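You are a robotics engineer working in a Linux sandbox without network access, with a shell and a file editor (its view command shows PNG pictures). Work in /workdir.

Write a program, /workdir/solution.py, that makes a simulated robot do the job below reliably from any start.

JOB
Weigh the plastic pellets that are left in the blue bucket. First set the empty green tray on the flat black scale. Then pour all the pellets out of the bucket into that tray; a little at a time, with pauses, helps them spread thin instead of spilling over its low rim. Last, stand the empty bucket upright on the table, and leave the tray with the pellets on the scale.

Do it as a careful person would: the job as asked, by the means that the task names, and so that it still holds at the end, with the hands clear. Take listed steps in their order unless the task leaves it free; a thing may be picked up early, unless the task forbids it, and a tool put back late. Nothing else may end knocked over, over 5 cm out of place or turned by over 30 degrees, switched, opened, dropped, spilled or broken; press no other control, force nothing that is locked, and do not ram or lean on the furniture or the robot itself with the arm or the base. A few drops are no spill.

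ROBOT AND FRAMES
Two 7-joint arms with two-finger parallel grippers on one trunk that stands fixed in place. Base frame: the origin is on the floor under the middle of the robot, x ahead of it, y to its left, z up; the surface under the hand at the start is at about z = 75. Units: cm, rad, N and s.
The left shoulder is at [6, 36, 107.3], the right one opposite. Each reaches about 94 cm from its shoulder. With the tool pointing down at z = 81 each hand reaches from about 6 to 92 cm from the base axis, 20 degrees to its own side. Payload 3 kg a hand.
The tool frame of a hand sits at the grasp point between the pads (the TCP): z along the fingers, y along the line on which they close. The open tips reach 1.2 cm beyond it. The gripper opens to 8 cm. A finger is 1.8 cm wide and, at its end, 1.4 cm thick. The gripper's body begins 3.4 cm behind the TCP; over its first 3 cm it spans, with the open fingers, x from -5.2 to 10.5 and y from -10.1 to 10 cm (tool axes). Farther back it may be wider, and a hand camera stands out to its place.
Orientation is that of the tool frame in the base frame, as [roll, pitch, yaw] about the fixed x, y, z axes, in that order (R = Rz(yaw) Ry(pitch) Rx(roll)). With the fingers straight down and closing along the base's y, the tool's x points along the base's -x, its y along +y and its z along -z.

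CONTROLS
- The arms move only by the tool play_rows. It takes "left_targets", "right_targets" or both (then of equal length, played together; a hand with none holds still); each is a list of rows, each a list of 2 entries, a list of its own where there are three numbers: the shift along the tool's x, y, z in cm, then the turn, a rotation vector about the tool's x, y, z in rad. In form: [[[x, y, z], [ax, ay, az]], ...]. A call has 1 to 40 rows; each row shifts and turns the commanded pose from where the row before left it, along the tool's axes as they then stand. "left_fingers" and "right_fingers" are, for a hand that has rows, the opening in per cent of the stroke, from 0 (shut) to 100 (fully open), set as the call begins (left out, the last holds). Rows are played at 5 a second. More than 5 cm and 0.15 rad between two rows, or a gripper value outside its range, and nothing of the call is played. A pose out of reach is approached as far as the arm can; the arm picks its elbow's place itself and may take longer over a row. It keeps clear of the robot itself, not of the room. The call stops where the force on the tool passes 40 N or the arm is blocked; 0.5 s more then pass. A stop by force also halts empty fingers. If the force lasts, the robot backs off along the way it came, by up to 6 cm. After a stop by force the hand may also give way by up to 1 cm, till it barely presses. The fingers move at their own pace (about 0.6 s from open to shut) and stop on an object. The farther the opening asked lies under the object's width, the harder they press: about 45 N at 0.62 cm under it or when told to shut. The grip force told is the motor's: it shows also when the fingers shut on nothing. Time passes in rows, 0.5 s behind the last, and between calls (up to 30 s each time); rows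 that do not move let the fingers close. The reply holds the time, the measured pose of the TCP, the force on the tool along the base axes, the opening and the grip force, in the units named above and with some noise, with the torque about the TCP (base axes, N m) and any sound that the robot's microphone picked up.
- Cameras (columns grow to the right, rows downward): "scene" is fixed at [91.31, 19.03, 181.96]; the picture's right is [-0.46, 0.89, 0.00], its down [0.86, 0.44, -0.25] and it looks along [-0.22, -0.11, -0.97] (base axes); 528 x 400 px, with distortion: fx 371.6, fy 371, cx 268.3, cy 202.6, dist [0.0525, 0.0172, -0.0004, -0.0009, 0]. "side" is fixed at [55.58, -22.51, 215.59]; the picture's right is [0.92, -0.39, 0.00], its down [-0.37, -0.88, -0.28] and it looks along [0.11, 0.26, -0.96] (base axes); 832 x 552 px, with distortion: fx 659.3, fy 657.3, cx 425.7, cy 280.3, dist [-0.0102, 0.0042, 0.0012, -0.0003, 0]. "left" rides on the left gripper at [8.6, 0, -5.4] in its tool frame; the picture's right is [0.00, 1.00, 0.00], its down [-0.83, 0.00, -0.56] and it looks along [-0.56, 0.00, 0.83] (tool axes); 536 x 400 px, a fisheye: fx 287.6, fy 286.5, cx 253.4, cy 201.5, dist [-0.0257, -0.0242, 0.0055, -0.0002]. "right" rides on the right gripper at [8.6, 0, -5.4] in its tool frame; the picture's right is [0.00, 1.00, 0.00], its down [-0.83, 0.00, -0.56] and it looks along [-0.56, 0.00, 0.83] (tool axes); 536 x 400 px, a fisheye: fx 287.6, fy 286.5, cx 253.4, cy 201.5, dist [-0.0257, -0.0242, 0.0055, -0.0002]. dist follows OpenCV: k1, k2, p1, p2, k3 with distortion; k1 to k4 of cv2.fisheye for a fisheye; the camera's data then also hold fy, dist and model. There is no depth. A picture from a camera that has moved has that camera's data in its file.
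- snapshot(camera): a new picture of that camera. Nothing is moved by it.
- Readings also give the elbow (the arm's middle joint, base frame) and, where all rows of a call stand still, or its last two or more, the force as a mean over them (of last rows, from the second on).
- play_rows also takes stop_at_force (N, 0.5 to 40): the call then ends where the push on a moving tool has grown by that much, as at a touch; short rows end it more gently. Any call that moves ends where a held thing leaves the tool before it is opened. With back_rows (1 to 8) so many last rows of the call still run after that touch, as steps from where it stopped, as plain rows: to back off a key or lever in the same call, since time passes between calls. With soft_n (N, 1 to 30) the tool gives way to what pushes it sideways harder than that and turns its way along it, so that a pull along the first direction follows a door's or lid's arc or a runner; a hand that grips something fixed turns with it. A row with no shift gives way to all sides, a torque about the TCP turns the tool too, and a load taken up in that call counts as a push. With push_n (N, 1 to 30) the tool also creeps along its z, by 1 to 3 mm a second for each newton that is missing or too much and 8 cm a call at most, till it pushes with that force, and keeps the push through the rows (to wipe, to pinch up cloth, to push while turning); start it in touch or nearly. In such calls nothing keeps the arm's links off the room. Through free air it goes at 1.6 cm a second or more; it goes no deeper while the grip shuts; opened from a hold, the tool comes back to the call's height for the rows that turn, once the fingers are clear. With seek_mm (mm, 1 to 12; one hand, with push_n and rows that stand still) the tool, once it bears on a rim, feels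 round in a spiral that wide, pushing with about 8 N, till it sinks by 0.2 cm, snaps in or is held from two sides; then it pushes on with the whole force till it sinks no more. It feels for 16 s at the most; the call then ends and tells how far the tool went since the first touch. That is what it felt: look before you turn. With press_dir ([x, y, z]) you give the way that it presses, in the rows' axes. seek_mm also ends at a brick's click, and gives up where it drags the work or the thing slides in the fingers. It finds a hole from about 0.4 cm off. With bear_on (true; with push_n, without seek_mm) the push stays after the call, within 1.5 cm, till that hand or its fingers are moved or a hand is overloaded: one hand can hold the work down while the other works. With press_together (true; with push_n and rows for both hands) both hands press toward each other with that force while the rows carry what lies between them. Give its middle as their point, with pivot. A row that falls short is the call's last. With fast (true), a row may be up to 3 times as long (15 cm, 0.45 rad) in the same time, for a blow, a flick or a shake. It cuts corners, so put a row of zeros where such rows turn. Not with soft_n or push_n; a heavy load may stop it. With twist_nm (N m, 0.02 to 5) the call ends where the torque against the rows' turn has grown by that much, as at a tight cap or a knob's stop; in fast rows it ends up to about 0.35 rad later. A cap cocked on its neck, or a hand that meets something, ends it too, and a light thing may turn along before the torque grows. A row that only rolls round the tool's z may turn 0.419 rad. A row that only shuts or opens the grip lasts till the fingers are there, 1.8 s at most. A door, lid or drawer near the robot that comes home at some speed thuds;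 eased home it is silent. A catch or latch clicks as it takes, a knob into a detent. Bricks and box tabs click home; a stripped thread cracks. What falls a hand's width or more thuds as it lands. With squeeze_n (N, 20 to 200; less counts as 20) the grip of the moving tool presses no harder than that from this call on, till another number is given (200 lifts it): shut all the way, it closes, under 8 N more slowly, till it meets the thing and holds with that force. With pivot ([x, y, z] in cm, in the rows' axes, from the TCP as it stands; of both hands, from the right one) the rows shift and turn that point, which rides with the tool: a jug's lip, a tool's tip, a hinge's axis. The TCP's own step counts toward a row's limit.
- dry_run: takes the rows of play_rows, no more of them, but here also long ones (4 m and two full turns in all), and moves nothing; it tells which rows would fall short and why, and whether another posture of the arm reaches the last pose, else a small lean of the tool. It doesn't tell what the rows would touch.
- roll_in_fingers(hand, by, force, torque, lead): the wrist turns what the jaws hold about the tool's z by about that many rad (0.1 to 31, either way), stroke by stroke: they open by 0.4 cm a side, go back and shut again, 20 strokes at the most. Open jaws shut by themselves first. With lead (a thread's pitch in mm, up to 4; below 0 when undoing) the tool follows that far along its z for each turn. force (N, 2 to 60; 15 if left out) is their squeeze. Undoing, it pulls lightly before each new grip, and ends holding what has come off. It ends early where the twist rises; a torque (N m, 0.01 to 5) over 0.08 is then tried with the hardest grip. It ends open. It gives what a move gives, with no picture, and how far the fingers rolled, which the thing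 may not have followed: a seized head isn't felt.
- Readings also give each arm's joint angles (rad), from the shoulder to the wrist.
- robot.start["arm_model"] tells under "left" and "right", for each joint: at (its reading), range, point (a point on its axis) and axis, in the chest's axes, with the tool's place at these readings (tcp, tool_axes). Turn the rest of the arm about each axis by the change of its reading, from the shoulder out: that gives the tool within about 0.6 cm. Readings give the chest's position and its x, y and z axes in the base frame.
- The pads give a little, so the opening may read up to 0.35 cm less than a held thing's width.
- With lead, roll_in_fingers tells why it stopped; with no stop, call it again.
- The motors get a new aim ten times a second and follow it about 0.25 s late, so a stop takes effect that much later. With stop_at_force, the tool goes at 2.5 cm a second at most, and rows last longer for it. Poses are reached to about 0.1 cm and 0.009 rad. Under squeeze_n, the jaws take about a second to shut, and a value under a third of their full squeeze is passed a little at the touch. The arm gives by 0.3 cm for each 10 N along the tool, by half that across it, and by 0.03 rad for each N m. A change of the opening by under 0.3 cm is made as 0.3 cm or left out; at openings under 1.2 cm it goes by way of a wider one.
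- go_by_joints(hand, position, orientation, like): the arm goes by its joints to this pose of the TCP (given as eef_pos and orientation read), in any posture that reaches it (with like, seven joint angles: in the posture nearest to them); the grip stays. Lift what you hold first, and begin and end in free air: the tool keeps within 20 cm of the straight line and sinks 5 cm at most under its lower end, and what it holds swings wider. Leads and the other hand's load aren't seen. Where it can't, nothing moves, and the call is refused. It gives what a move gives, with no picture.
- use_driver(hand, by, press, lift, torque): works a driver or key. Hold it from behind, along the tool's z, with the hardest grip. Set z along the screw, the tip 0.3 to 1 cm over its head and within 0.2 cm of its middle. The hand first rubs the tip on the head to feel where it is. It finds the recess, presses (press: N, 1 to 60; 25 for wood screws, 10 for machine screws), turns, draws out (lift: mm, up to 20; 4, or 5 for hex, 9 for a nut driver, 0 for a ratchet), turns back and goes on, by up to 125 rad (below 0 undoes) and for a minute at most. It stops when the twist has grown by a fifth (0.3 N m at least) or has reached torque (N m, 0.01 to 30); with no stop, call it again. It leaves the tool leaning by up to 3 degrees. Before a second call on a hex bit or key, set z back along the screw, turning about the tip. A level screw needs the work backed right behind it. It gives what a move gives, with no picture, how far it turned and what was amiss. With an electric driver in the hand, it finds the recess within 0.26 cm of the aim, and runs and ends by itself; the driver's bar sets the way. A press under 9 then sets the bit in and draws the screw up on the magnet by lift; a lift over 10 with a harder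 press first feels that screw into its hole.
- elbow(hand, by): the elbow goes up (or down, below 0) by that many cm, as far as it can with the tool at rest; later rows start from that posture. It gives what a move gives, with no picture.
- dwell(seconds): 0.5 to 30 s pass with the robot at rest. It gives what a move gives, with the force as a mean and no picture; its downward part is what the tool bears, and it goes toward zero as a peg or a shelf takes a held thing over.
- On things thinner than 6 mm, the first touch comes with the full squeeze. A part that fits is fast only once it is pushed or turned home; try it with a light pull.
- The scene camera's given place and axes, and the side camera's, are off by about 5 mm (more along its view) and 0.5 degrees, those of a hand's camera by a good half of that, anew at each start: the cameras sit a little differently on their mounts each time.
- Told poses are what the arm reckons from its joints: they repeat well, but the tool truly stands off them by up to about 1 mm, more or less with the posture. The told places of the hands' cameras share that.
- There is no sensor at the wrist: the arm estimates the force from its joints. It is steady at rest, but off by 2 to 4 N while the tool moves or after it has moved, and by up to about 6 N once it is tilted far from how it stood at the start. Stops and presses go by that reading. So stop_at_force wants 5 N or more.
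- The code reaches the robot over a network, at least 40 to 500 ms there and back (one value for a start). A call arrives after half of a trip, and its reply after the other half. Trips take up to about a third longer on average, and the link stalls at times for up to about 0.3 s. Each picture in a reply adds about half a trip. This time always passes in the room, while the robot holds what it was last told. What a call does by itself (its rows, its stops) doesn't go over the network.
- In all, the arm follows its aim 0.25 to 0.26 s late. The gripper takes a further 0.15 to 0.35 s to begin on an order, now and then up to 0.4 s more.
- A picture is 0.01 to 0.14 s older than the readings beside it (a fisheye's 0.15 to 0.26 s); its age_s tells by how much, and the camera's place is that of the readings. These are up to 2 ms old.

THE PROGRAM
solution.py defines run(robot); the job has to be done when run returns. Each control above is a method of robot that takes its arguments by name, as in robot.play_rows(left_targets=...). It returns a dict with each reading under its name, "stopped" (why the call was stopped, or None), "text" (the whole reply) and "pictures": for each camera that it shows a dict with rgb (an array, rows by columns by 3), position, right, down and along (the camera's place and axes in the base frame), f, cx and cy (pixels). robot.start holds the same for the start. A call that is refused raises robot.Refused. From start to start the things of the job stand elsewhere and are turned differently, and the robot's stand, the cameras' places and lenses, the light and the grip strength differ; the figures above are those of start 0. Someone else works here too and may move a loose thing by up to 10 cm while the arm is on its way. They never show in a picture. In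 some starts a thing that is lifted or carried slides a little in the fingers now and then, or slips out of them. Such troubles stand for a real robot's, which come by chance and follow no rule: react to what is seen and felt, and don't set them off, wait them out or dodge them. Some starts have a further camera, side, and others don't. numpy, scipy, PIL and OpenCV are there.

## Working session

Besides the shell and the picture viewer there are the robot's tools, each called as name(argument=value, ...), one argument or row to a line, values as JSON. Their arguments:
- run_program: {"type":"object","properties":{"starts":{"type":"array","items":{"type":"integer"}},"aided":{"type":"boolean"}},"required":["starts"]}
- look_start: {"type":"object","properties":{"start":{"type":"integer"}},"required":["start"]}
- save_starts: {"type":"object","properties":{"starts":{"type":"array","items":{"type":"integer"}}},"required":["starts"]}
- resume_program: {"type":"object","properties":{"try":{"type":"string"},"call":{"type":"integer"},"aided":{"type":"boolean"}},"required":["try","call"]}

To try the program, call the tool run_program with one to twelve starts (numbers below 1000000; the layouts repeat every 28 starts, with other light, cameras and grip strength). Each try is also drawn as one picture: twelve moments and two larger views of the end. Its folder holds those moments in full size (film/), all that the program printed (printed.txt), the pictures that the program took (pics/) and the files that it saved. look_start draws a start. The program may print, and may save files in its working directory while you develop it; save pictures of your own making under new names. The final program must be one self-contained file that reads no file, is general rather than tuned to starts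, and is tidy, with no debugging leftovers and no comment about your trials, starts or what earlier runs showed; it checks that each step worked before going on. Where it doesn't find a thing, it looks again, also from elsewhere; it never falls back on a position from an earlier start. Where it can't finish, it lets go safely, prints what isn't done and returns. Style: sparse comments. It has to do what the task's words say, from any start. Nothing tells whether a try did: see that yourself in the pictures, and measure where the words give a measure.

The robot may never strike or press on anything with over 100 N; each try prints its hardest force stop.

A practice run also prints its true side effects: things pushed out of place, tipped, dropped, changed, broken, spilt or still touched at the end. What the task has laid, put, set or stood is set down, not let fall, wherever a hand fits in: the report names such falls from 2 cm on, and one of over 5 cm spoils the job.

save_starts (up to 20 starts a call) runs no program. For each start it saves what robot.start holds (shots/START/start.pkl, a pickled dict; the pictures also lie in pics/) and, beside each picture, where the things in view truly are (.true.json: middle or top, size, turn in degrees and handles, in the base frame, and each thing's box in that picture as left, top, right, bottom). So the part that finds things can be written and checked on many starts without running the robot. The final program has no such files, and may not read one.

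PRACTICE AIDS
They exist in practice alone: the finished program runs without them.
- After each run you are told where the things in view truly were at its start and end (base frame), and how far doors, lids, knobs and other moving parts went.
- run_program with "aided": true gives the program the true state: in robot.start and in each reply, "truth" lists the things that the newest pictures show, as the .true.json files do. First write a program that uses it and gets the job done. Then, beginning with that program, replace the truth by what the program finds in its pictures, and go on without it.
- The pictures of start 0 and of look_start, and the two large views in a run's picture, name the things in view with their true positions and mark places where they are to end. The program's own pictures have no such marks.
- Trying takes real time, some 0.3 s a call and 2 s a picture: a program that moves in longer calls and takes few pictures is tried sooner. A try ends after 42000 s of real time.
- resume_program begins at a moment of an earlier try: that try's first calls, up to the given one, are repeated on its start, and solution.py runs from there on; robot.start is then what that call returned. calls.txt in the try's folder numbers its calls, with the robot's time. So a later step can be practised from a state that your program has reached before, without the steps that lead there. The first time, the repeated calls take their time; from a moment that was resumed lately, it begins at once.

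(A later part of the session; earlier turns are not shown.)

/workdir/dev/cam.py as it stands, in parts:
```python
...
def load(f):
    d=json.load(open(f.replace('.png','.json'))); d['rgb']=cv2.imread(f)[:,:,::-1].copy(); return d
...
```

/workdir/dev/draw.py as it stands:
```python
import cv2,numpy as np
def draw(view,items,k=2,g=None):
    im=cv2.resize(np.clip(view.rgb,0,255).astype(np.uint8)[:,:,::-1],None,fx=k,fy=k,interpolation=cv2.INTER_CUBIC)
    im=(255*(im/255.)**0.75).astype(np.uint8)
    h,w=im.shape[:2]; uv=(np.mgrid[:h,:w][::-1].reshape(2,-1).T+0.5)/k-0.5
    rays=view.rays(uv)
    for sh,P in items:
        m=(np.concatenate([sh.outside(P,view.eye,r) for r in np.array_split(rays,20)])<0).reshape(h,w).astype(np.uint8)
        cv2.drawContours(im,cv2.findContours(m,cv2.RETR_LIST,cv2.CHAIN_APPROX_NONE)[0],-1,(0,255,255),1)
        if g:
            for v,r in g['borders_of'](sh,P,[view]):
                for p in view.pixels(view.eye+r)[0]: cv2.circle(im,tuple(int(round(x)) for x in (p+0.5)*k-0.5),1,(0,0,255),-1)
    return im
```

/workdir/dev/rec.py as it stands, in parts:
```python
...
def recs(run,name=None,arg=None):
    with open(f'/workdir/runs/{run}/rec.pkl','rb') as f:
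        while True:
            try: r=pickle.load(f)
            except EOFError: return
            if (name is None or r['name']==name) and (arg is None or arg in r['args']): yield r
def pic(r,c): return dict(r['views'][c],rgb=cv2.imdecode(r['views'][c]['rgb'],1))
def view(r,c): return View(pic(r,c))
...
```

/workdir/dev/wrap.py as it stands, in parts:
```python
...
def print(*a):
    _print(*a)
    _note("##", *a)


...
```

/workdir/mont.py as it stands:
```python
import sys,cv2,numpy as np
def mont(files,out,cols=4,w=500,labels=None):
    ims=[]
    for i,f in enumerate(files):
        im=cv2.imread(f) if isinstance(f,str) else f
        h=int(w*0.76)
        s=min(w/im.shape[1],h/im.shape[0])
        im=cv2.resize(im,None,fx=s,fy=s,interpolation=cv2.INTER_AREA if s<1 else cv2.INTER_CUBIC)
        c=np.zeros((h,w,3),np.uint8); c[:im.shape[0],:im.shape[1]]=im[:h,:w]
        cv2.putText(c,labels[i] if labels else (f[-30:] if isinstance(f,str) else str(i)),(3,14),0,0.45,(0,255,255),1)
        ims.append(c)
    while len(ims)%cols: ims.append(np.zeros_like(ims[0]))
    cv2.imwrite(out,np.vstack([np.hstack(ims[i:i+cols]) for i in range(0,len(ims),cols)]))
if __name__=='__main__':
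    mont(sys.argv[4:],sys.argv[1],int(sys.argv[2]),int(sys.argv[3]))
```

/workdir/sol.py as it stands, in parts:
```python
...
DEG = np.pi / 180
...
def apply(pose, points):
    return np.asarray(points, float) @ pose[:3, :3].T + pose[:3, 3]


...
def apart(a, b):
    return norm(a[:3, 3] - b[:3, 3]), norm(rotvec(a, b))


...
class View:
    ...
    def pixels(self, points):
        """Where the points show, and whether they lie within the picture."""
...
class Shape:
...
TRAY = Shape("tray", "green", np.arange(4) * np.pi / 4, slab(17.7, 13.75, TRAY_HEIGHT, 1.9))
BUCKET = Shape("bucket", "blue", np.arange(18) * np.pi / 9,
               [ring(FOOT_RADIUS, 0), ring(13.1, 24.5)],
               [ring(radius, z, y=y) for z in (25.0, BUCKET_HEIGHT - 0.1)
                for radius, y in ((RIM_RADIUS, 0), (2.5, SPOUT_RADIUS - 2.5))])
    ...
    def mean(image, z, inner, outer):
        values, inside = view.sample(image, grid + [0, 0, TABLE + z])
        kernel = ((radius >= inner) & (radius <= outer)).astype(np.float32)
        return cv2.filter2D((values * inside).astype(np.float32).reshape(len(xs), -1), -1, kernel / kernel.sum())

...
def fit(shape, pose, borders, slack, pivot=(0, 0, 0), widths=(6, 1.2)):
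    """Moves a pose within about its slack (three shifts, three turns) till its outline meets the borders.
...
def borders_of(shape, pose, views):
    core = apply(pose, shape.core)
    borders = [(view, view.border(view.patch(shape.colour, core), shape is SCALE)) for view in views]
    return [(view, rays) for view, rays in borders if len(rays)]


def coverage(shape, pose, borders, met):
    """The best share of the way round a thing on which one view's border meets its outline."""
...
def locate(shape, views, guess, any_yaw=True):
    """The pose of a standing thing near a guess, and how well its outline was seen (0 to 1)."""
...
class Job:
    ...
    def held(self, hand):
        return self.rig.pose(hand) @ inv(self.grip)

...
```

```bash
cd /workdir && cat runs/018_start63/notes.txt | cut -c1-200 | head -70; cat runs/018_start63/printed.txt; cat sm.py; cat dev/rec.py; ls runs/018_start63; ls runs | tail -30
```

```text
[0 0s] update: scale [79.2 13.7 75.9] yaw 2 tilt 0.0 ERR [0.6 0.3 0. ] -0 tilt 0 cov 0.96
[0 0s] update: tray [ 68.3 -22.9  77. ] yaw -0 tilt 0.0 ERR [0.3 0.1 0. ] -0 tilt 0 cov 1.0
[0 0s] update: bucket [53.5 44.6 88.2] yaw 163 tilt 0.0 ERR [-0.4  0.2  0. ] 3 tilt 0 cov 0.75
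[4 8s] update: scale [79.1 13.4 75.9] yaw 2 tilt 0.0 ERR [ 0.5 -0.   0. ] -0 tilt 0 cov 0.96
[7 14s] update: tray [ 68.4 -23.   77. ] yaw -0 tilt 0.0 ERR [ 0.4 -0.   0. ] -0 tilt 0 cov 1.0
[7 14s] plan_tray: [-8.8 -2.5  2.2] [-0.   -0.99 -0.14] goal yaw 2
[10 21s] confirm: tray [ 68.1 -22.7  77. ] yaw -0 tilt 0.0 ERR [0.1 0.3 0. ] -0 tilt 0 cov 0.96
[15 28s] mismatch: 0.000
[18 36s] take: tray [ 68.1 -22.7  77. ] yaw -0 tilt 0.0 ERR [-0.   0.4  0. ] -0 tilt 0 w 0.37 g 27.0
[23 40s] see_grip: tray [ 68.1 -22.9  80.6] yaw -1 tilt 1.3 ERR [0.1 0.1 0.1] -1 tilt 0 cov 0.71 w 0.37 grip [-8.9 -2.5  2.2]
## dropped 11 11
##   !![32] stopped in row 29 (right hand): the force on the tool passed its limit at 40 N (the readings are from after th
## Starting over: the tray slipped out of the fingers
[43 75s] update: tray [79.   8.  78.8] yaw -23 tilt 0.0 ERR [-0.   0.3  0. ] -0 tilt 0 cov 0.83
[43 75s] update: bucket [53.9 44.6 88.2] yaw 160 tilt 0.0 ERR [0.  0.2 0. ] -0 tilt 0 cov 1.0
[47 86s] update: tray [79.1  7.7 78.8] yaw -23 tilt 0.0 ERR [ 0.1 -0.   0. ] -0 tilt 0 cov 0.88
[47 86s] plan_tray: [-8.8 -2.5  2.2] [-0.   -0.99 -0.14] goal yaw 2
[50 92s] confirm: tray [79.1  7.9 78.8] yaw -23 tilt 0.0 ERR [0.1 0.2 0. ] -0 tilt 0 cov 0.96
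[55 99s] mismatch: 0.000
[58 108s] take: tray [79.1  7.9 78.8] yaw -23 tilt 0.0 ERR [-0.   0.2  0. ] -0 tilt 0 w 0.37 g 27.4
[63 111s] see_grip: tray [79.1  7.8 80.6] yaw -24 tilt 1.0 ERR [0.1 0.1 0.1] -1 tilt 1 cov 0.67 w 0.37 grip [-8.8 -2.5  2.1]
[68 118s] see_grip: tray [77.4 13.2 80.5] yaw 1 tilt 0.5 ERR [0.1 0.1 0.2] -1 tilt 1 cov 0.71 w 0.37 grip [-8.8 -2.5  2.1]
[73 123s] see_grip: tray [77.3 13.4 79.9] yaw 2 tilt 0.8 ERR [0.1 0.2 0.1] -0 tilt 1 cov 0.71 w 0.37 grip [-8.8 -2.5  2.2]
[80 140s] update: tray [77.4 13.  78.8] yaw 3 tilt 0.0 ERR [ 0.1 -0.2  0. ] 1 tilt 0 cov 1.0
[83 145s] update: bucket [54.  44.7 88.2] yaw 160 tilt 0.0 ERR [0.1 0.3 0. ] 0 tilt 0 cov 1.0
[83 145s] plan_pour: None
##   !![84] right hand out of reach, approached as far as the arm can: row 3 (row 3: the arm is stretched; short by 0.8 cm
[86 157s] plan_turn: [ -5.6 -11.6  23.2] to [58.  44.7] 0
[89 162s] confirm: bucket [54.  44.5 88.2] yaw 160 tilt 0.0 ERR [0.1 0.1 0. ] 0 tilt 0 cov 0.58
[94 169s] mismatch: 0.000
[97 178s] take: bucket [54.  44.5 88.2] yaw 160 tilt 0.0 ERR [ 0.   0.  -0.1] 0 tilt 0 w 0.37 g 27.2 bail [ 5.7 -0.6 -1.7]
[101 182s] see_grip: bucket [54.3 44.6 91.1] yaw 161 tilt 0.8 ERR [-0.1 -0.2  0.4] -0 tilt 2 cov 0.62 w 0.44 grip [ -5.5 -11.6  23.2] [ -1.   1. 180.] bail [ 5.8 -0.6 -1.5]
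[105 193s] see_grip: bucket [58.  44.8 91.4] yaw 0 tilt 0.8 ERR [0.1 0.5 0.9] 0 tilt 3 cov 0.75 w 0.48 grip [ -5.5 -11.6  23.1] [   1.    0. -180.] bail [ 5.8 -0.6 -1.4]
  !![106] stopped in row 14 (left hand): the force on the tool changed by as much as was asked; the commanded pose now l
[112 213s] update: bucket [58.1 45.2 88.2] yaw 1 tilt 0.0 ERR [-0.   0.2  0. ] 1 tilt 0 cov 1.0
[112 213s] plan_pour: (array([58.1, 45.2]), False, 0, 0)
[116 223s] confirm: bucket [58.2 45.2 88.2] yaw 1 tilt 0.0 ERR [0.1 0.2 0. ] 1 tilt 0 cov 0.67
[121 230s] mismatch: 0.000
## Starting over: the bucket is no longer where it was
[126 237s] update: tray [76.7 13.5 78.8] yaw 1 tilt 0.0 ERR [-0.6  0.3  0. ] -1 tilt 0 cov 1.0
[126 237s] update: bucket [58.3 45.2 88.2] yaw 0 tilt 0.0 ERR [0.2 0.2 0. ] 0 tilt 0 cov 0.75
[129 244s] update: tray [77.5 13.  78.8] yaw 2 tilt 0.0 ERR [ 0.2 -0.2  0. ] 0 tilt 0 cov 1.0
[132 249s] update: bucket [58.1 45.2 88.2] yaw 1 tilt 0.0 ERR [0.  0.2 0. ] 1 tilt 0 cov 1.0
[132 249s] plan_pour: (array([58.1, 45.2]), False, 0, 0)
[136 259s] confirm: bucket [58.2 45.2 88.2] yaw 0 tilt 0.0 ERR [0.1 0.2 0. ] 0 tilt 0 cov 0.67
[141 266s] mismatch: 0.000
[144 274s] take: bucket [58.2 45.2 88.2] yaw 0 tilt 0.0 ERR [ 0.  -0.1  0. ] 0 tilt 0 w 0.37 g 27.6 bail [-5.8  0.5 -1.6]
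[148 278s] see_grip: bucket [57.9 45.2 91.2] yaw 0 tilt 1.5 ERR [-0.1  0.2  0.3] 0 tilt 2 cov 0.75 w 0.41 grip [ -5.6 -11.6  23. ] [-0. -1. -0.] bail [-5.8  0.6 -1.6]
[152 283s] see_grip: bucket [58.  45.2 91.2] yaw 0 tilt 0.2 ERR [-0.1  0.3  0.5] 0 tilt 2 cov 0.79 w 0.41 grip [ -5.6 -11.6  22.9] [-0. -1. -0.] bail [-5.8  0.6 -1.5]
[152 283s] update: tray [76.7 13.1 78.8] yaw 2 tilt 0.0 ERR [-0.6 -0.1  0. ] -0 tilt 0 cov 1.0
[156 289s] see_grip: bucket [ 59.8  40.1 101.1] yaw 0 tilt 7.6 ERR [0.2 0.4 0.7] 0 tilt 10 cov 0.67 w 0.44 grip [ -5.6 -11.6  22.9] [ 0. -1. -0.] bail [-5.8  0.5 -1.5]
[156 289s] update: tray [76.9 13.  78.8] yaw 1 tilt 0.0 ERR [-0.4 -0.2  0. ] -1 tilt 0 cov 1.0
[160 296s] see_grip: bucket [ 64.4  26.1 102.6] yaw -0 tilt 29.1 ERR [0.  0.  0.2] -0 tilt 29 cov 0.5 w 0.37 grip [ -5.6 -11.5  22.9] [-0. -1. -1.] bail [-5.8  0.5 -1.6]
[160 296s] update: tray [76.8 13.  78.8] yaw 2 tilt 0.0 ERR [-0.5 -0.2  0. ] 0 tilt 0 cov 1.0
[164 302s] see_grip: bucket [ 71.   11.9 101.3] yaw -0 tilt 57.2 ERR [-0.  -0.   0.3] -1 tilt 57 cov 0.71 w 0.37 grip [ -5.6 -11.5  23. ] [-0. -2. -1.] bail [-5.8  0.6 -1.6]
[164 302s] update: tray [76.9 13.  78.8] yaw 2 tilt 0.0 ERR [-0.4 -0.2  0. ] -0 tilt 0 cov 0.92
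[168 310s] see_grip: bucket [77.6  2.  99.2] yaw 0 tilt 86.2 ERR [-0.  -0.   0.4] -1 tilt 86 cov 0.79 w 0.41 grip [ -5.6 -11.4  23.1] [ 0. -2. -1.] bail [-5.8  0.6 -1.6]
[168 310s] update: tray [76.8 13.  78.8] yaw 1 tilt 0.0 ERR [-0.5 -0.2  0. ] -1 tilt 0 cov 0.96
[172 316s] see_grip: bucket [77.9  0.8 98.8] yaw 1 tilt 92.6 ERR [0.3 0.3 0.3] 0 tilt 93 cov 0.88 w 0.41 grip [ -5.6 -11.4  22.9] [ 1. -1. -1.] bail [-5.8  0.6 -1.6]
[172 316s] update: tray [76.8 13.  78.8] yaw 2 tilt 0.0 ERR [-0.5 -0.2  0. ] -0 tilt 0 cov 0.92
[176 321s] see_grip: bucket [77.8 -0.6 98.9] yaw 0 tilt 97.6 ERR [0.4 0.4 0.4] 0 tilt 98 cov 0.83 w 0.41 grip [ -5.7 -11.4  22.8] [ 2. -1. -1.] bail [-5.8  0.6 -1.8]
[180 327s] see_grip: bucket [77.7 -1.1 98.8] yaw 0 tilt 99.9 ERR [0.4 0.5 0.4] 0 tilt 100 cov 0.83 w 0.44 grip [ -5.7 -11.3  22.8] [ 2. -1. -1.] bail [-5.9  0.5 -1.7]
[184 333s] see_grip: bucket [77.6 -1.  99. ] yaw -0 tilt 101.1 ERR [0.4 0.2 0.3] -0 tilt 101 cov 0.88 w 0.44 grip [ -5.7 -11.3  23. ] [ 3. -2. -1.] bail [-5.9  0.6 -1.7]
[188 339s] see_grip: bucket [77.6 -0.4 99.2] yaw 0 tilt 102.2 ERR [0.3 0.2 0.3] -1 tilt 103 cov 0.88 w 0.48 grip [ -5.7 -11.3  23.2] [ 3. -2. -1.] bail [-5.8  0.5 -1.7]
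[192 345s] see_grip: bucket [77.6 -0.  99.5] yaw 0 tilt 104.3 ERR [ 0.2 -0.   0.3] -1 tilt 105 cov 0.96 w 0.48 grip [ -5.6 -11.3  23.3] [ 4. -2. -1.] bail [-5.8  0.5 -1.8]
[196 350s] see_grip: bucket [77.5  0.5 99.7] yaw -0 tilt 105.8 ERR [ 0.  -0.1  0.3] -1 tilt 106 cov 1.0 w 0.48 grip [ -5.6 -11.3  23.4] [ 4. -3. -1.] bail [-5.8  0.5 -1.7]
[200 356s] see_grip: bucket [77.8  0.9 99.9] yaw 1 tilt 106.7 ERR [ 0.2 -0.2  0.3] -0 tilt 108 cov 1.0 w 0.48 grip [ -5.5 -11.3  23.6] [ 5. -3. -1.] bail [-5.9  0.5 -1.7]
[204 362s] see_grip: bucket [ 77.8   1.5 100.2] yaw 1 tilt 108.8 ERR [ 0.2 -0.1  0.4] 0 tilt 110 cov 0.92 w 0.51 grip [ -5.5 -11.3  23.7] [ 5. -2. -1.] bail [-5.9  0.5 -1.7]
[208 367s] see_grip: bucket [ 77.6   1.9 100.3] yaw 0 tilt 110.6 ERR [ 0.  -0.2  0.4] 0 tilt 112 cov 0.79 w 0.51 grip [ -5.4 -11.2  23.7] [ 5. -2. -1.] bail [-5.8  0.4 -1.7]
[212 373s] see_grip: bucket [ 77.7   2.4 100.5] yaw 0 tilt 112.1 ERR [-0.  -0.2  0.4] 0 tilt 113 cov 0.79 w 0.51 grip [ -5.4 -11.2  23.7] [ 6. -2. -1.] bail [-5.8  0.5 -1.8]
dropped 11 11
  !![32] stopped in row 29 (right hand): the force on the tool passed its limit at 40 N (the readings are from after th
Starting over: the tray slipped out of the fingers
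  !![84] right hand out of reach, approached as far as the arm can: row 3 (row 3: the arm is stretched; short by 0.8 cm
Starting over: the bucket is no longer where it was
Done.
import sys,re,glob,numpy as np
for run in sorted(glob.glob(f'runs/{sys.argv[1]}*')):
    L=open(run+'/notes.txt').read().split('\n'); o=[run[5:]]
    num=lambda s:[float(x) for x in re.findall(r'-?\d+\.?\d*',s)]
    E=[num(l.split('ERR')[1]) for l in L if 'see_grip: bucket' in l and 'ERR' in l]
    o+=['take',[re.search(r' w (\S+) g (\S+)',l).groups() for l in L if 'take: bucket' in l]]
    o+=['mm',max([num(l.split('mismatch')[1])[0] for l in L if 'mismatch' in l]+[0])]
    P=np.array([e[:13] for e in E if e[4]>90])
    if len(P): o+=['err',np.abs(P[:,:4]).max(0),'tilt',P[:,4].max(),'cov',min(e[5] for e in E),'w',P[:,6].max(),'z',P[:,9].max(),'sag',P[:,10].max(),P[:,11].min()]
    o+=['P',[l.split()[-1] for l in L if 'pellets_in' in l],[l for l in L if l.startswith('[')][-1].split(']')[0]+']']
    print(re.sub(r"[' ]+",' ',' '.join(map(str,o))))
import sys,pickle,cv2,numpy as np
sys.path.insert(0,'/workdir'); sys.path.insert(0,'/workdir/dev')
from sol import *
from mont import mont
from draw import draw
np.set_printoptions(precision=1,suppress=True,linewidth=200)
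SH={s.name:s for s in (TRAY,SCALE,BUCKET)}
def recs(run,name=None,arg=None):
    with open(f'/workdir/runs/{run}/rec.pkl','rb') as f:
        while True:
            try: r=pickle.load(f)
            except EOFError: return
            if (name is None or r['name']==name) and (arg is None or arg in r['args']): yield r
def pic(r,c): return dict(r['views'][c],rgb=cv2.imdecode(r['views'][c]['rgb'],1))
def view(r,c): return View(pic(r,c))
def crop(r,c,P,h):
    v=view(r,c); u=v.pixels(P)[0][0]
    return (255*(cv2.getRectSubPix(pic(r,c)['rgb'][:,:,::-1].copy(),(2*h,int(1.52*h)),tuple(map(float,u)))/255.)**0.7).astype(np.uint8)
calls.txt
film
film.png
log.txt
notes.txt
pics
printed.txt
rec.pkl
solution.py
015_start40
015_start42
015_start44
015_start46
015_start47
015_start48
015_start50
015_start51
015_start53
015_start54
015_start55
016_start56
016_start57
016_start58
016_start59
016_start60
016_start61
016_start62
016_start63
016_start64
016_start69
016_start73
016_start80
017_start56
017_start57
017_start59
018_start58
018_start60
018_start62
018_start63
```

```bash
cd /workdir && cat dev/g2.py; cat dev/draw.py; cat dev/mont.py; cat > dev/h1.py <<'E'
from rec import *
for r in recs('018_start63','still_there','bucket'):
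    vs=[view(r,c) for c in ('right','scene')]
    k=r['poses']['bucket']
    pose,seen=locate(BUCKET,vs,k,any_yaw=False)
    print(r['n'],pose[:3,3],k[:3,3],seen,[ (locate(BUCKET,[v],k,any_yaw=False)[0][:3,3],locate(BUCKET,[v],k,any_yaw=False)[1]) for v in vs])
E
python3 dev/h1.py
```

```text
import sys; sys.path.insert(0,'/workdir/dev')
from rec import *
ims=[]
run=sys.argv[1]; ns=list(map(int,sys.argv[2:]))
for r in recs(run,'see_grip'):
    if r['n'] not in ns: continue
    S=SH[r['args'][1]]; hand=r['args'][0]
    C=('right','scene'); V=[view(r,c) for c in C]
    pose=r['hands'][hand]@inv(r['grip'])
    B=borders_of(S,pose,V)
    pose,_,met=fit(S,pose,B,(0.25,0.1,0.4,0.1,0.04,0.01),r['grip'][:3,3],(10,3,1.2))
    for (v,rays),M in zip(B,met):
        im=pic(r,C[V.index(v)])['rgb'][:,:,::-1].copy()
        for u,m in zip(v.pixels(v.eye+rays*10)[0],M): cv2.circle(im,tuple(np.rint(u).astype(int)),1,(0,255,0) if m else (0,0,255),-1)
        u,ins=v.pixels(apply(pose,S.corners))
        for p in u[ins]: im[tuple(np.rint(p).astype(int)[::-1])]=(0,255,255)
        ims.append(im)
mont(ims,'/workdir/v/a.png',4,480)
import cv2,numpy as np
def draw(view,items,k=2,g=None):
    im=cv2.resize(np.clip(view.rgb,0,255).astype(np.uint8)[:,:,::-1],None,fx=k,fy=k,interpolation=cv2.INTER_CUBIC)
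    im=(255*(im/255.)**0.75).astype(np.uint8)
    h,w=im.shape[:2]; uv=(np.mgrid[:h,:w][::-1].reshape(2,-1).T+0.5)/k-0.5
    rays=view.rays(uv)
    for sh,P in items:
        m=(np.concatenate([sh.outside(P,view.eye,r) for r in np.array_split(rays,20)])<0).reshape(h,w).astype(np.uint8)
        cv2.drawContours(im,cv2.findContours(m,cv2.RETR_LIST,cv2.CHAIN_APPROX_NONE)[0],-1,(0,255,255),1)
        if g:
            for v,r in g['borders_of'](sh,P,[view]):
                for p in view.pixels(view.eye+r)[0]: cv2.circle(im,tuple(int(round(x)) for x in (p+0.5)*k-0.5),1,(0,0,255),-1)
    return im
94 [54.1 44.8 75. ] [54.  44.5 75. ] 0.625 [(array([54.1, 44.8, 75. ]), np.float64(0.625)), (array([54.3, 45.1, 75. ]), np.float64(0.5833333333333334))]
121 [59.5 47.4 75. ] [58.2 45.2 75. ] 0.7916666666666666 [(array([59.8, 47.7, 75. ]), np.float64(0.5)), (array([58.6, 45.8, 75. ]), np.float64(0.7916666666666666))]
141 [59.5 47.4 75. ] [58.2 45.2 75. ] 0.7916666666666666 [(array([59.5, 47.4, 75. ]), np.float64(0.5)), (array([58.6, 45.8, 75. ]), np.float64(0.7916666666666666))]cat: dev/mont.py: No such file or directory
```

```bash
cd /workdir && cat mont.py; cat > dev/h2.py <<'E'
from rec import *
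import glob,os
for run in sorted(glob.glob('/workdir/runs/01[4-8]*')):
    run=os.path.basename(run); o=[]
    for r in recs(run,'see_grip','tray'):
        if r['width']['right']<0.08 or 'left' not in r['views']: continue
        t=r['truth']['finished parts tray']
        V=[view(r,c) for c in ('right','scene','left')]
        pose=r['hands']['right']@inv(r['grip'])
        B=borders_of(TRAY,pose,V)
        p,_,met=min((fit(TRAY,pose,B,[0.25,0.1,0.4,0.1,0.04,0.01],r['grip'][:3,3],w) for w in ((10,3,1.2),(1.2,))),key=lambda x:x[1])
        o.append(f"{r['n']}:{(apply(p,[0,0,2])-t['centre'])[2]:+.1f}/t{np.arccos(p[2,2])/DEG:.0f},{t['tilt']}")
    print(run,*o)
E
python3 dev/h2.py
```

```text
import sys,cv2,numpy as np
def mont(files,out,cols=4,w=500,labels=None):
    ims=[]
    for i,f in enumerate(files):
        im=cv2.imread(f) if isinstance(f,str) else f
        h=int(w*0.76)
        s=min(w/im.shape[1],h/im.shape[0])
        im=cv2.resize(im,None,fx=s,fy=s,interpolation=cv2.INTER_AREA if s<1 else cv2.INTER_CUBIC)
        c=np.zeros((h,w,3),np.uint8); c[:im.shape[0],:im.shape[1]]=im[:h,:w]
        cv2.putText(c,labels[i] if labels else (f[-30:] if isinstance(f,str) else str(i)),(3,14),0,0.45,(0,255,255),1)
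        ims.append(c)
    while len(ims)%cols: ims.append(np.zeros_like(ims[0]))
    cv2.imwrite(out,np.vstack([np.hstack(ims[i:i+cols]) for i in range(0,len(ims),cols)]))
if __name__=='__main__':
    mont(sys.argv[4:],sys.argv[1],int(sys.argv[2]),int(sys.argv[3]))
014_start10 22:-0.0/t4,0 27:-0.2/t3,4 32:-0.2/t0,6
014_start15 22:-0.6/t2,0 27:-0.6/t1,1 32:-0.6/t0,1
014_start17 22:-1.7/t16,0 27:-1.2/t3,15 32:-1.4/t2,12
014_start21 22:-1.0/t2,0 27:-1.0/t1,2 32:-0.3/t5,3
014_start24 22:-0.3/t3,1 27:-0.3/t0,3 32:-0.3/t0,3
014_start9 22:-0.9/t1,0 27:-0.9/t4,1 32:-1.1/t1,3
015_start39 38:-0.9/t2,0 43:-0.9/t1,3 48:-0.9/t0,4
015_start40 22:-0.9/t3,0 27:-1.1/t2,2 32:-0.9/t2,3
015_start42 42:-1.1/t4,1 47:-1.0/t3,3 52:-1.1/t1,6
015_start44 42:-0.6/t9,0 47:-0.5/t1,9 52:-0.4/t0,9
015_start46 22:-0.4/t3,0 27:-0.3/t2,3 32:-0.3/t2,5
015_start47 22:-1.4/t1,0 27:-1.7/t2,2 32:-1.8/t0,0 102:-0.8/t4,0 107:-0.1/t4,0 112:-0.2/t2,5
015_start48 22:-0.8/t2,0 27:-0.9/t2,1 32:-1.0/t1,2
015_start50 22:-0.6/t6,0 27:-0.5/t2,6 32:-0.5/t0,8
015_start51 28:+0.1/t4,0 33:+0.3/t1,4 38:+0.4/t0,5
015_start53 28:-0.9/t3,0 33:-1.0/t1,3 38:-0.9/t0,4
015_start54 22:-1.1/t1,0 27:-0.3/t8,1 32:-0.4/t0,9
015_start55 42:-1.1/t4,0 47:-1.1/t1,4 52:-1.2/t0,5
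016_start56 22:-1.3/t1,0 27:-1.0/t3,1 32:-1.0/t1,4
016_start57 22:-1.0/t2,0 27:-0.9/t1,2 32:-1.0/t0,3
016_start58 22:-1.0/t1,0 27:-0.6/t4,1 32:-0.4/t2,5
016_start59 22:-0.4/t1,0 27:-0.3/t2,2 32:-0.3/t1,4
016_start60 22:-1.1/t3,0 27:-0.9/t3,3 32:-0.5/t4,7
016_start61 22:-0.2/t1,0 27:-0.1/t1,1 32:-0.1/t0,1
016_start62 22:-1.3/t3,0 27:-1.2/t2,3 32:-1.1/t1,5
016_start63 22:+0.2/t1,1 27:+0.1/t0,2 32:+0.1/t1,1
016_start64 22:-0.9/t3,0 27:-0.6/t2,3 32:-0.3/t4,5
016_start69 22:-0.7/t7,0 27:-0.7/t1,7 32:-0.6/t0,8
016_start73 22:-1.2/t6,0 27:-0.9/t2,5 32:-0.8/t1,4
016_start80 22:-0.9/t3,1 27:-0.5/t3,1 32:-0.6/t1,4
017_start56 23:-1.2/t1,0 28:-0.9/t3,1 33:-0.8/t1,4
017_start57 23:-1.0/t2,0 28:-1.0/t1,2 33:-1.1/t0,3
017_start59 23:-0.3/t2,0 28:-0.3/t2,2 33:-0.3/t1,3
018_start58 23:-1.1/t1,0 63:-0.5/t7,0 68:-0.6/t1,7 73:-0.7/t0,8
018_start60 39:-1.1/t3,0 79:-0.4/t8,0 84:-0.3/t2,8 89:-0.1/t1,10
018_start62 23:-1.2/t3,0 63:-1.2/t6,1 68:-1.4/t2,5 73:-1.1/t5,3
018_start63 23:+0.1/t1,0 63:+0.1/t1,1 68:+0.2/t1,1 73:+0.1/t1,1
```

```bash
cd /workdir && cat > dev/h3.py <<'E'
from rec import *
ims=[]
for run,n in (('014_start17',22),('018_start58',23),('015_start47',22)):
    for r in recs(run,'see_grip','tray'):
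        if r['n']!=n: continue
        C=('right','scene','left')
        V=[view(r,c) for c in C]
        pose=r['hands']['right']@inv(r['grip'])
        B=borders_of(TRAY,pose,V)
        p,_,met=min((fit(TRAY,pose,B,[0.25,0.1,0.4,0.1,0.04,0.01],r['grip'][:3,3],w) for w in ((10,3,1.2),(1.2,))),key=lambda x:x[1])
        for v,c in zip(V,C):
            im=pic(r,c)['rgb'][:,:,::-1].copy()
            for (vv,rays),M in zip(B,met):
                if vv is v:
                    for u,m in zip(v.pixels(v.eye+rays*10)[0],M): cv2.circle(im,tuple(np.rint(u).astype(int)),1 if c=='right' else 0,(255,255,255) if m else (0,0,255),-1)
            for P,col in ((pose,(0,255,255)),(p,(255,0,255))):
                u,ins=v.pixels(apply(P,TRAY.corners))
                if c=='right':
                    for q in u[ins]: cv2.circle(im,tuple(np.rint(q).astype(int)),1,col,-1)
            if c!='right':
                u=v.pixels(pose[:3,3])[0][0]; im=cv2.getRectSubPix(im,(160,120),tuple(map(float,u)))
            ims.append(im)
mont(ims,'/workdir/v/a.png',3,536)
E
python3 dev/h3.py
```

```text
(no output)
```

View /workdir/v/a.png

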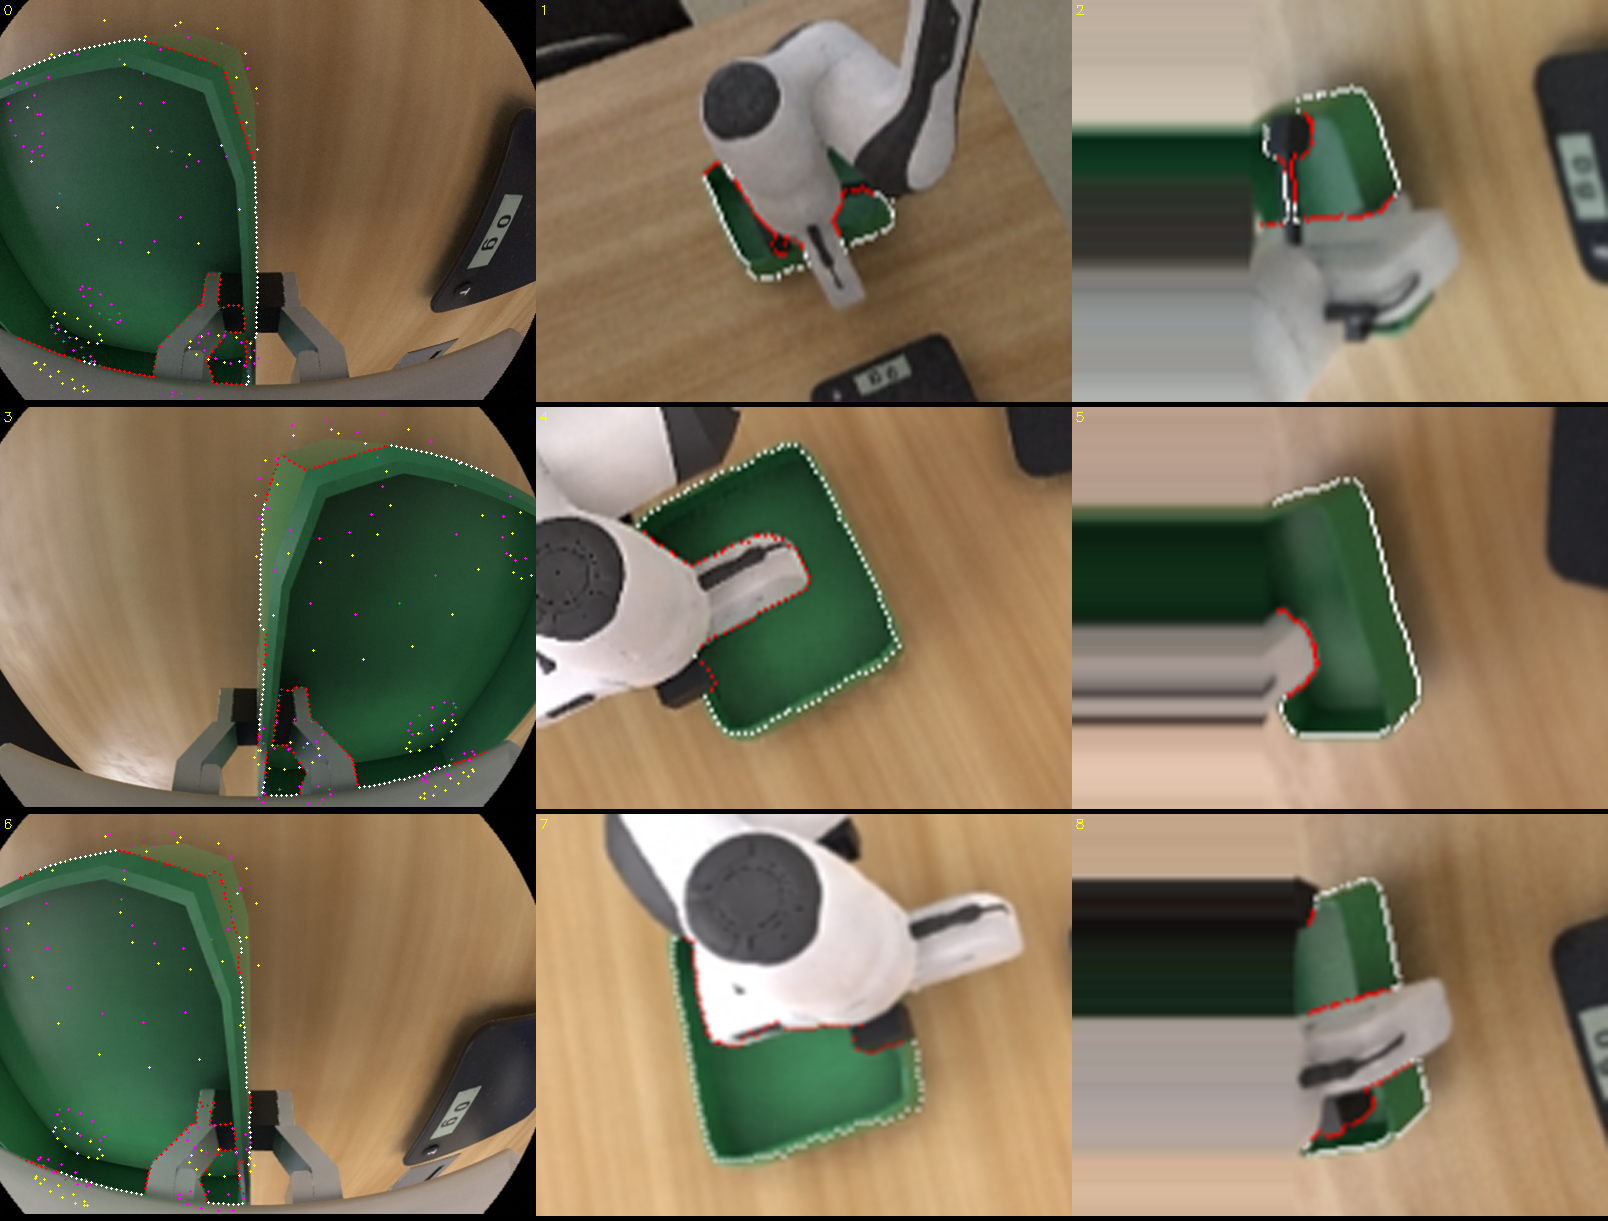

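```bash
cd /workdir && cat > dev/h4.py <<'E'
from rec import *
import glob,os
im=np.zeros((800,1000,3),np.uint8)
R=[]
for run in sorted(glob.glob('/workdir/runs/01[4-8]*')):
    run=os.path.basename(run)
    for r in recs(run,'see_grip','tray'):
        if r['width']['right']<0.08 or 'left' not in r['views']: continue
        r['run']=run; R.append(r)
pickle.dump(R,open('/workdir/dev/held.pkl','wb'))
seen=set()
for r in R:
    if r['run'] in seen: continue
    seen.add(r['run'])
    v=view(r,'right'); pose=r['hands']['right']@inv(r['grip'])
    t=r['truth']['finished parts tray']; pose[:3,3]=np.array(t['centre'])-[0,0,2]
    rays=borders_of(TRAY,pose,[v])[0][1]@pose[:3,:3]; eye=apply(inv(pose),v.eye)
    P=eye+rays*((4-eye[2])/rays[:,2])[:,None]
    col=tuple(int(x) for x in np.random.randint(80,255,3))
    for p in P: cv2.circle(im,(int(500+40*p[0]),int(400+40*p[1])),1,col,-1)
for x in range(-12,13): cv2.line(im,(500+40*x,0),(500+40*x,800),(60,60,60) if x%5 else (120,120,120)); cv2.line(im,(0,400+40*x),(1000,400+40*x),(60,60,60) if x%5 else (120,120,120))
for p in TRAY.corners: cv2.circle(im,(int(500+40*p[0]),int(400+40*p[1])),3,(0,255,255),-1)
cv2.imwrite('/workdir/v/a.png',im)
E
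python3 dev/h4.py
```

```text
(no output)
```

View /workdir/v/a.png

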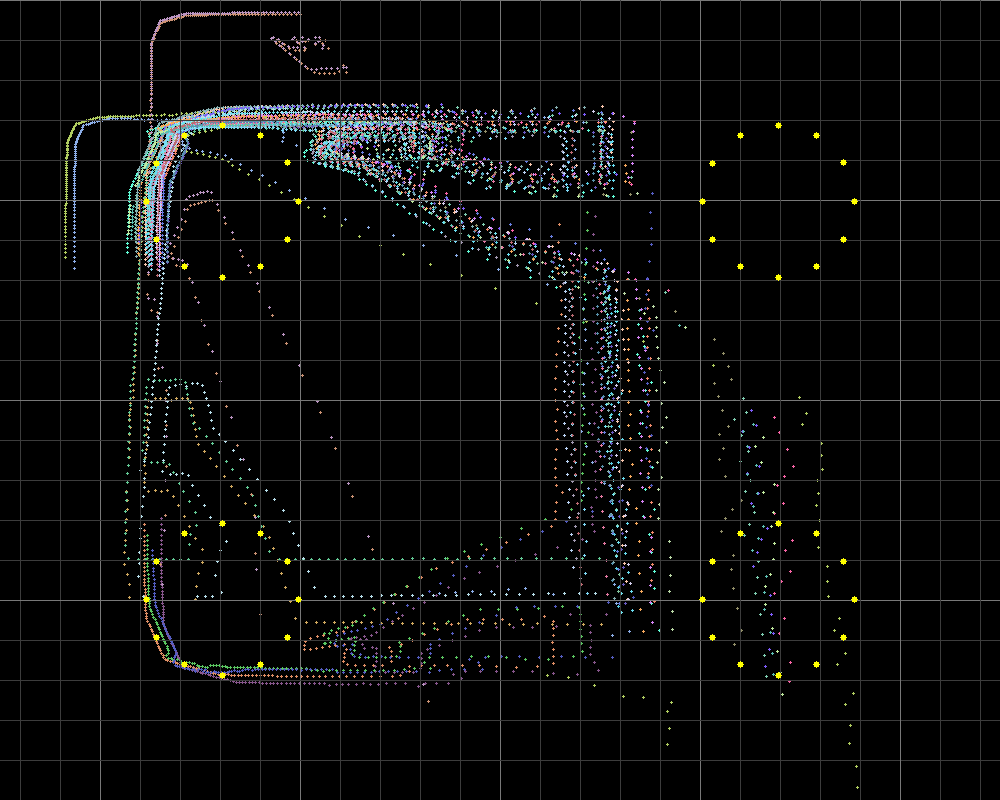

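```bash
cd /workdir && cat > dev/h5.py <<'E'
from rec import *
R=pickle.load(open('/workdir/dev/held.pkl','rb'))
last=None;E=[];ref=None
for r in R:
    t=r['truth']['finished parts tray']
    V=[view(r,c) for c in ('scene','left')]
    m=view(r,'right').masks['green']
    if last is None or last['run']!=r['run'] or r['n']-last['n']>8: g=r['grip']; ref=m; print('\n',r['run'],end=' ')
    last=r
    pose=r['hands']['right']@inv(g)
    B=borders_of(TRAY,pose,V)
    if not B: print('none',end=' '); continue
    p,_,met=min((fit(TRAY,pose,B,[0.25,0.1,0.4,0.1,0.04,0.01],g[:3,3],w) for w in ((10,3,1.2),(1.2,))),key=lambda x:x[1])
    e=(apply(p,[0,0,2])-t['centre'])
    print(f"{e[2]:+.1f}/{apart(p,pose)[1]/DEG:.0f}/c{coverage(TRAY,p,B,met):.1f}/x{np.mean(m!=ref):.3f}",end='  ')
E
python3 dev/h5.py
```

```text
 014_start10 -0.3/0/c0.9/x0.000  -0.3/5/c0.7/x0.011  +0.1/3/c0.6/x0.011  
 014_start15 -0.5/1/c0.8/x0.000  +0.0/2/c0.9/x0.010  +0.0/2/c0.8/x0.010  
 014_start17 -2.1/18/c0.6/x0.000  +0.5/4/c0.9/x0.023  +0.7/6/c0.8/x0.025  
 014_start21 -0.3/0/c0.9/x0.000  +0.2/1/c0.9/x0.010  +1.1/6/c0.9/x0.010  
 014_start24 -0.2/3/c0.9/x0.000  +0.1/2/c0.8/x0.004  +0.1/2/c0.8/x0.004  
 014_start9 -0.5/1/c0.9/x0.000  -0.5/1/c0.9/x0.016  -0.5/1/c0.8/x0.017  
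 015_start39 -0.2/1/c0.9/x0.000  +0.2/2/c0.9/x0.014  +0.2/2/c0.8/x0.014  
 015_start40 -0.5/1/c0.9/x0.000  -0.4/2/c0.5/x0.014  -0.4/2/c0.6/x0.014  
 015_start42 -0.2/3/c0.7/x0.000  -0.3/4/c0.8/x0.004  -0.4/4/c0.9/x0.005  
 015_start44 -1.7/15/c0.5/x0.000  +0.1/2/c0.9/x0.021  +0.1/2/c0.9/x0.022  
 015_start46 -0.7/1/c0.9/x0.000  -0.2/0/c0.9/x0.007  +0.2/3/c0.9/x0.009  
 015_start47 -0.7/4/c0.6/x0.000  -0.2/2/c0.8/x0.021  -0.1/2/c0.8/x0.021  
 015_start47 -0.6/2/c0.9/x0.000  +1.5/7/c0.8/x0.110  +1.2/8/c0.8/x0.122  
 015_start48 -0.8/1/c0.9/x0.000  -0.5/3/c0.7/x0.013  -0.5/3/c0.8/x0.013  
 015_start50 -0.3/1/c1.0/x0.000  -0.2/1/c0.9/x0.008  -0.2/2/c0.9/x0.009  
 015_start51 -0.1/1/c0.8/x0.000  +0.3/1/c0.9/x0.007  +0.3/1/c0.9/x0.008  
 015_start53 -0.3/1/c0.9/x0.000  -0.3/1/c0.9/x0.007  -0.1/1/c0.9/x0.007  
 015_start54 +0.1/1/c0.9/x0.000  +0.4/0/c0.9/x0.005  +0.5/2/c0.9/x0.008  
 015_start55 -0.5/1/c0.9/x0.000  -0.1/1/c0.9/x0.011  -0.2/1/c0.9/x0.011  
 016_start56 -0.5/0/c0.8/x0.000  -0.4/3/c0.7/x0.011  -0.1/2/c0.7/x0.013  
 016_start57 -0.0/1/c1.0/x0.000  +0.2/1/c0.8/x0.007  +0.2/0/c0.9/x0.007  
 016_start58 -0.1/1/c0.8/x0.000  +0.2/2/c0.9/x0.007  +0.4/1/c0.9/x0.009  
 016_start59 -0.2/1/c0.9/x0.000  +0.0/3/c0.6/x0.011  +0.1/4/c0.5/x0.012  
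 016_start60 -0.0/1/c0.9/x0.000  +0.2/1/c0.8/x0.015  +0.6/5/c0.8/x0.015  
 016_start61 -0.4/1/c0.9/x0.000  -0.2/1/c0.8/x0.016  -0.1/1/c0.8/x0.016  
 016_start62 -0.4/1/c1.0/x0.000  +0.0/0/c1.0/x0.014  -0.0/0/c0.9/x0.015  
 016_start63 -0.2/1/c0.7/x0.000  -0.1/1/c0.7/x0.005  +0.0/1/c0.6/x0.005  
 016_start64 +0.0/1/c1.0/x0.000  +0.2/2/c0.9/x0.013  +0.3/1/c0.9/x0.013  
 016_start69 -0.7/1/c0.9/x0.000  -0.5/1/c0.8/x0.009  -0.4/1/c0.8/x0.010  
 016_start73 -2.1/20/c0.6/x0.000  +0.3/2/c0.7/x0.019  +0.4/3/c0.7/x0.020  
 016_start80 -0.6/5/c0.8/x0.000  -0.4/5/c0.9/x0.009  -0.5/6/c0.9/x0.010  
 017_start56 -0.5/0/c0.8/x0.000  -0.4/4/c0.8/x0.010  -0.1/2/c0.7/x0.011  
 017_start57 -0.1/0/c1.0/x0.000  +0.2/0/c0.8/x0.007  +0.1/1/c0.8/x0.007  
 017_start59 -0.3/1/c0.8/x0.000  -0.0/2/c0.6/x0.008  +0.2/4/c0.5/x0.008  
 018_start58 -0.2/0/c0.8/x0.000  
 018_start58 +0.5/3/c0.8/x0.000  +0.1/1/c0.7/x0.010  +0.2/1/c0.8/x0.010  
 018_start60 +0.0/0/c0.9/x0.000  
 018_start60 +0.3/1/c1.0/x0.000  +0.5/1/c1.0/x0.009  +0.6/1/c1.0/x0.012  
 018_start62 -0.3/0/c1.0/x0.000  
 018_start62 -0.5/2/c0.9/x0.000  +0.0/0/c0.9/x0.009  -0.0/1/c0.9/x0.008  
 018_start63 -0.3/1/c0.7/x0.000  
 018_start63 -0.3/1/c0.7/x0.000  -0.0/0/c0.7/x0.005  -0.0/1/c0.7/x0.005  
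```

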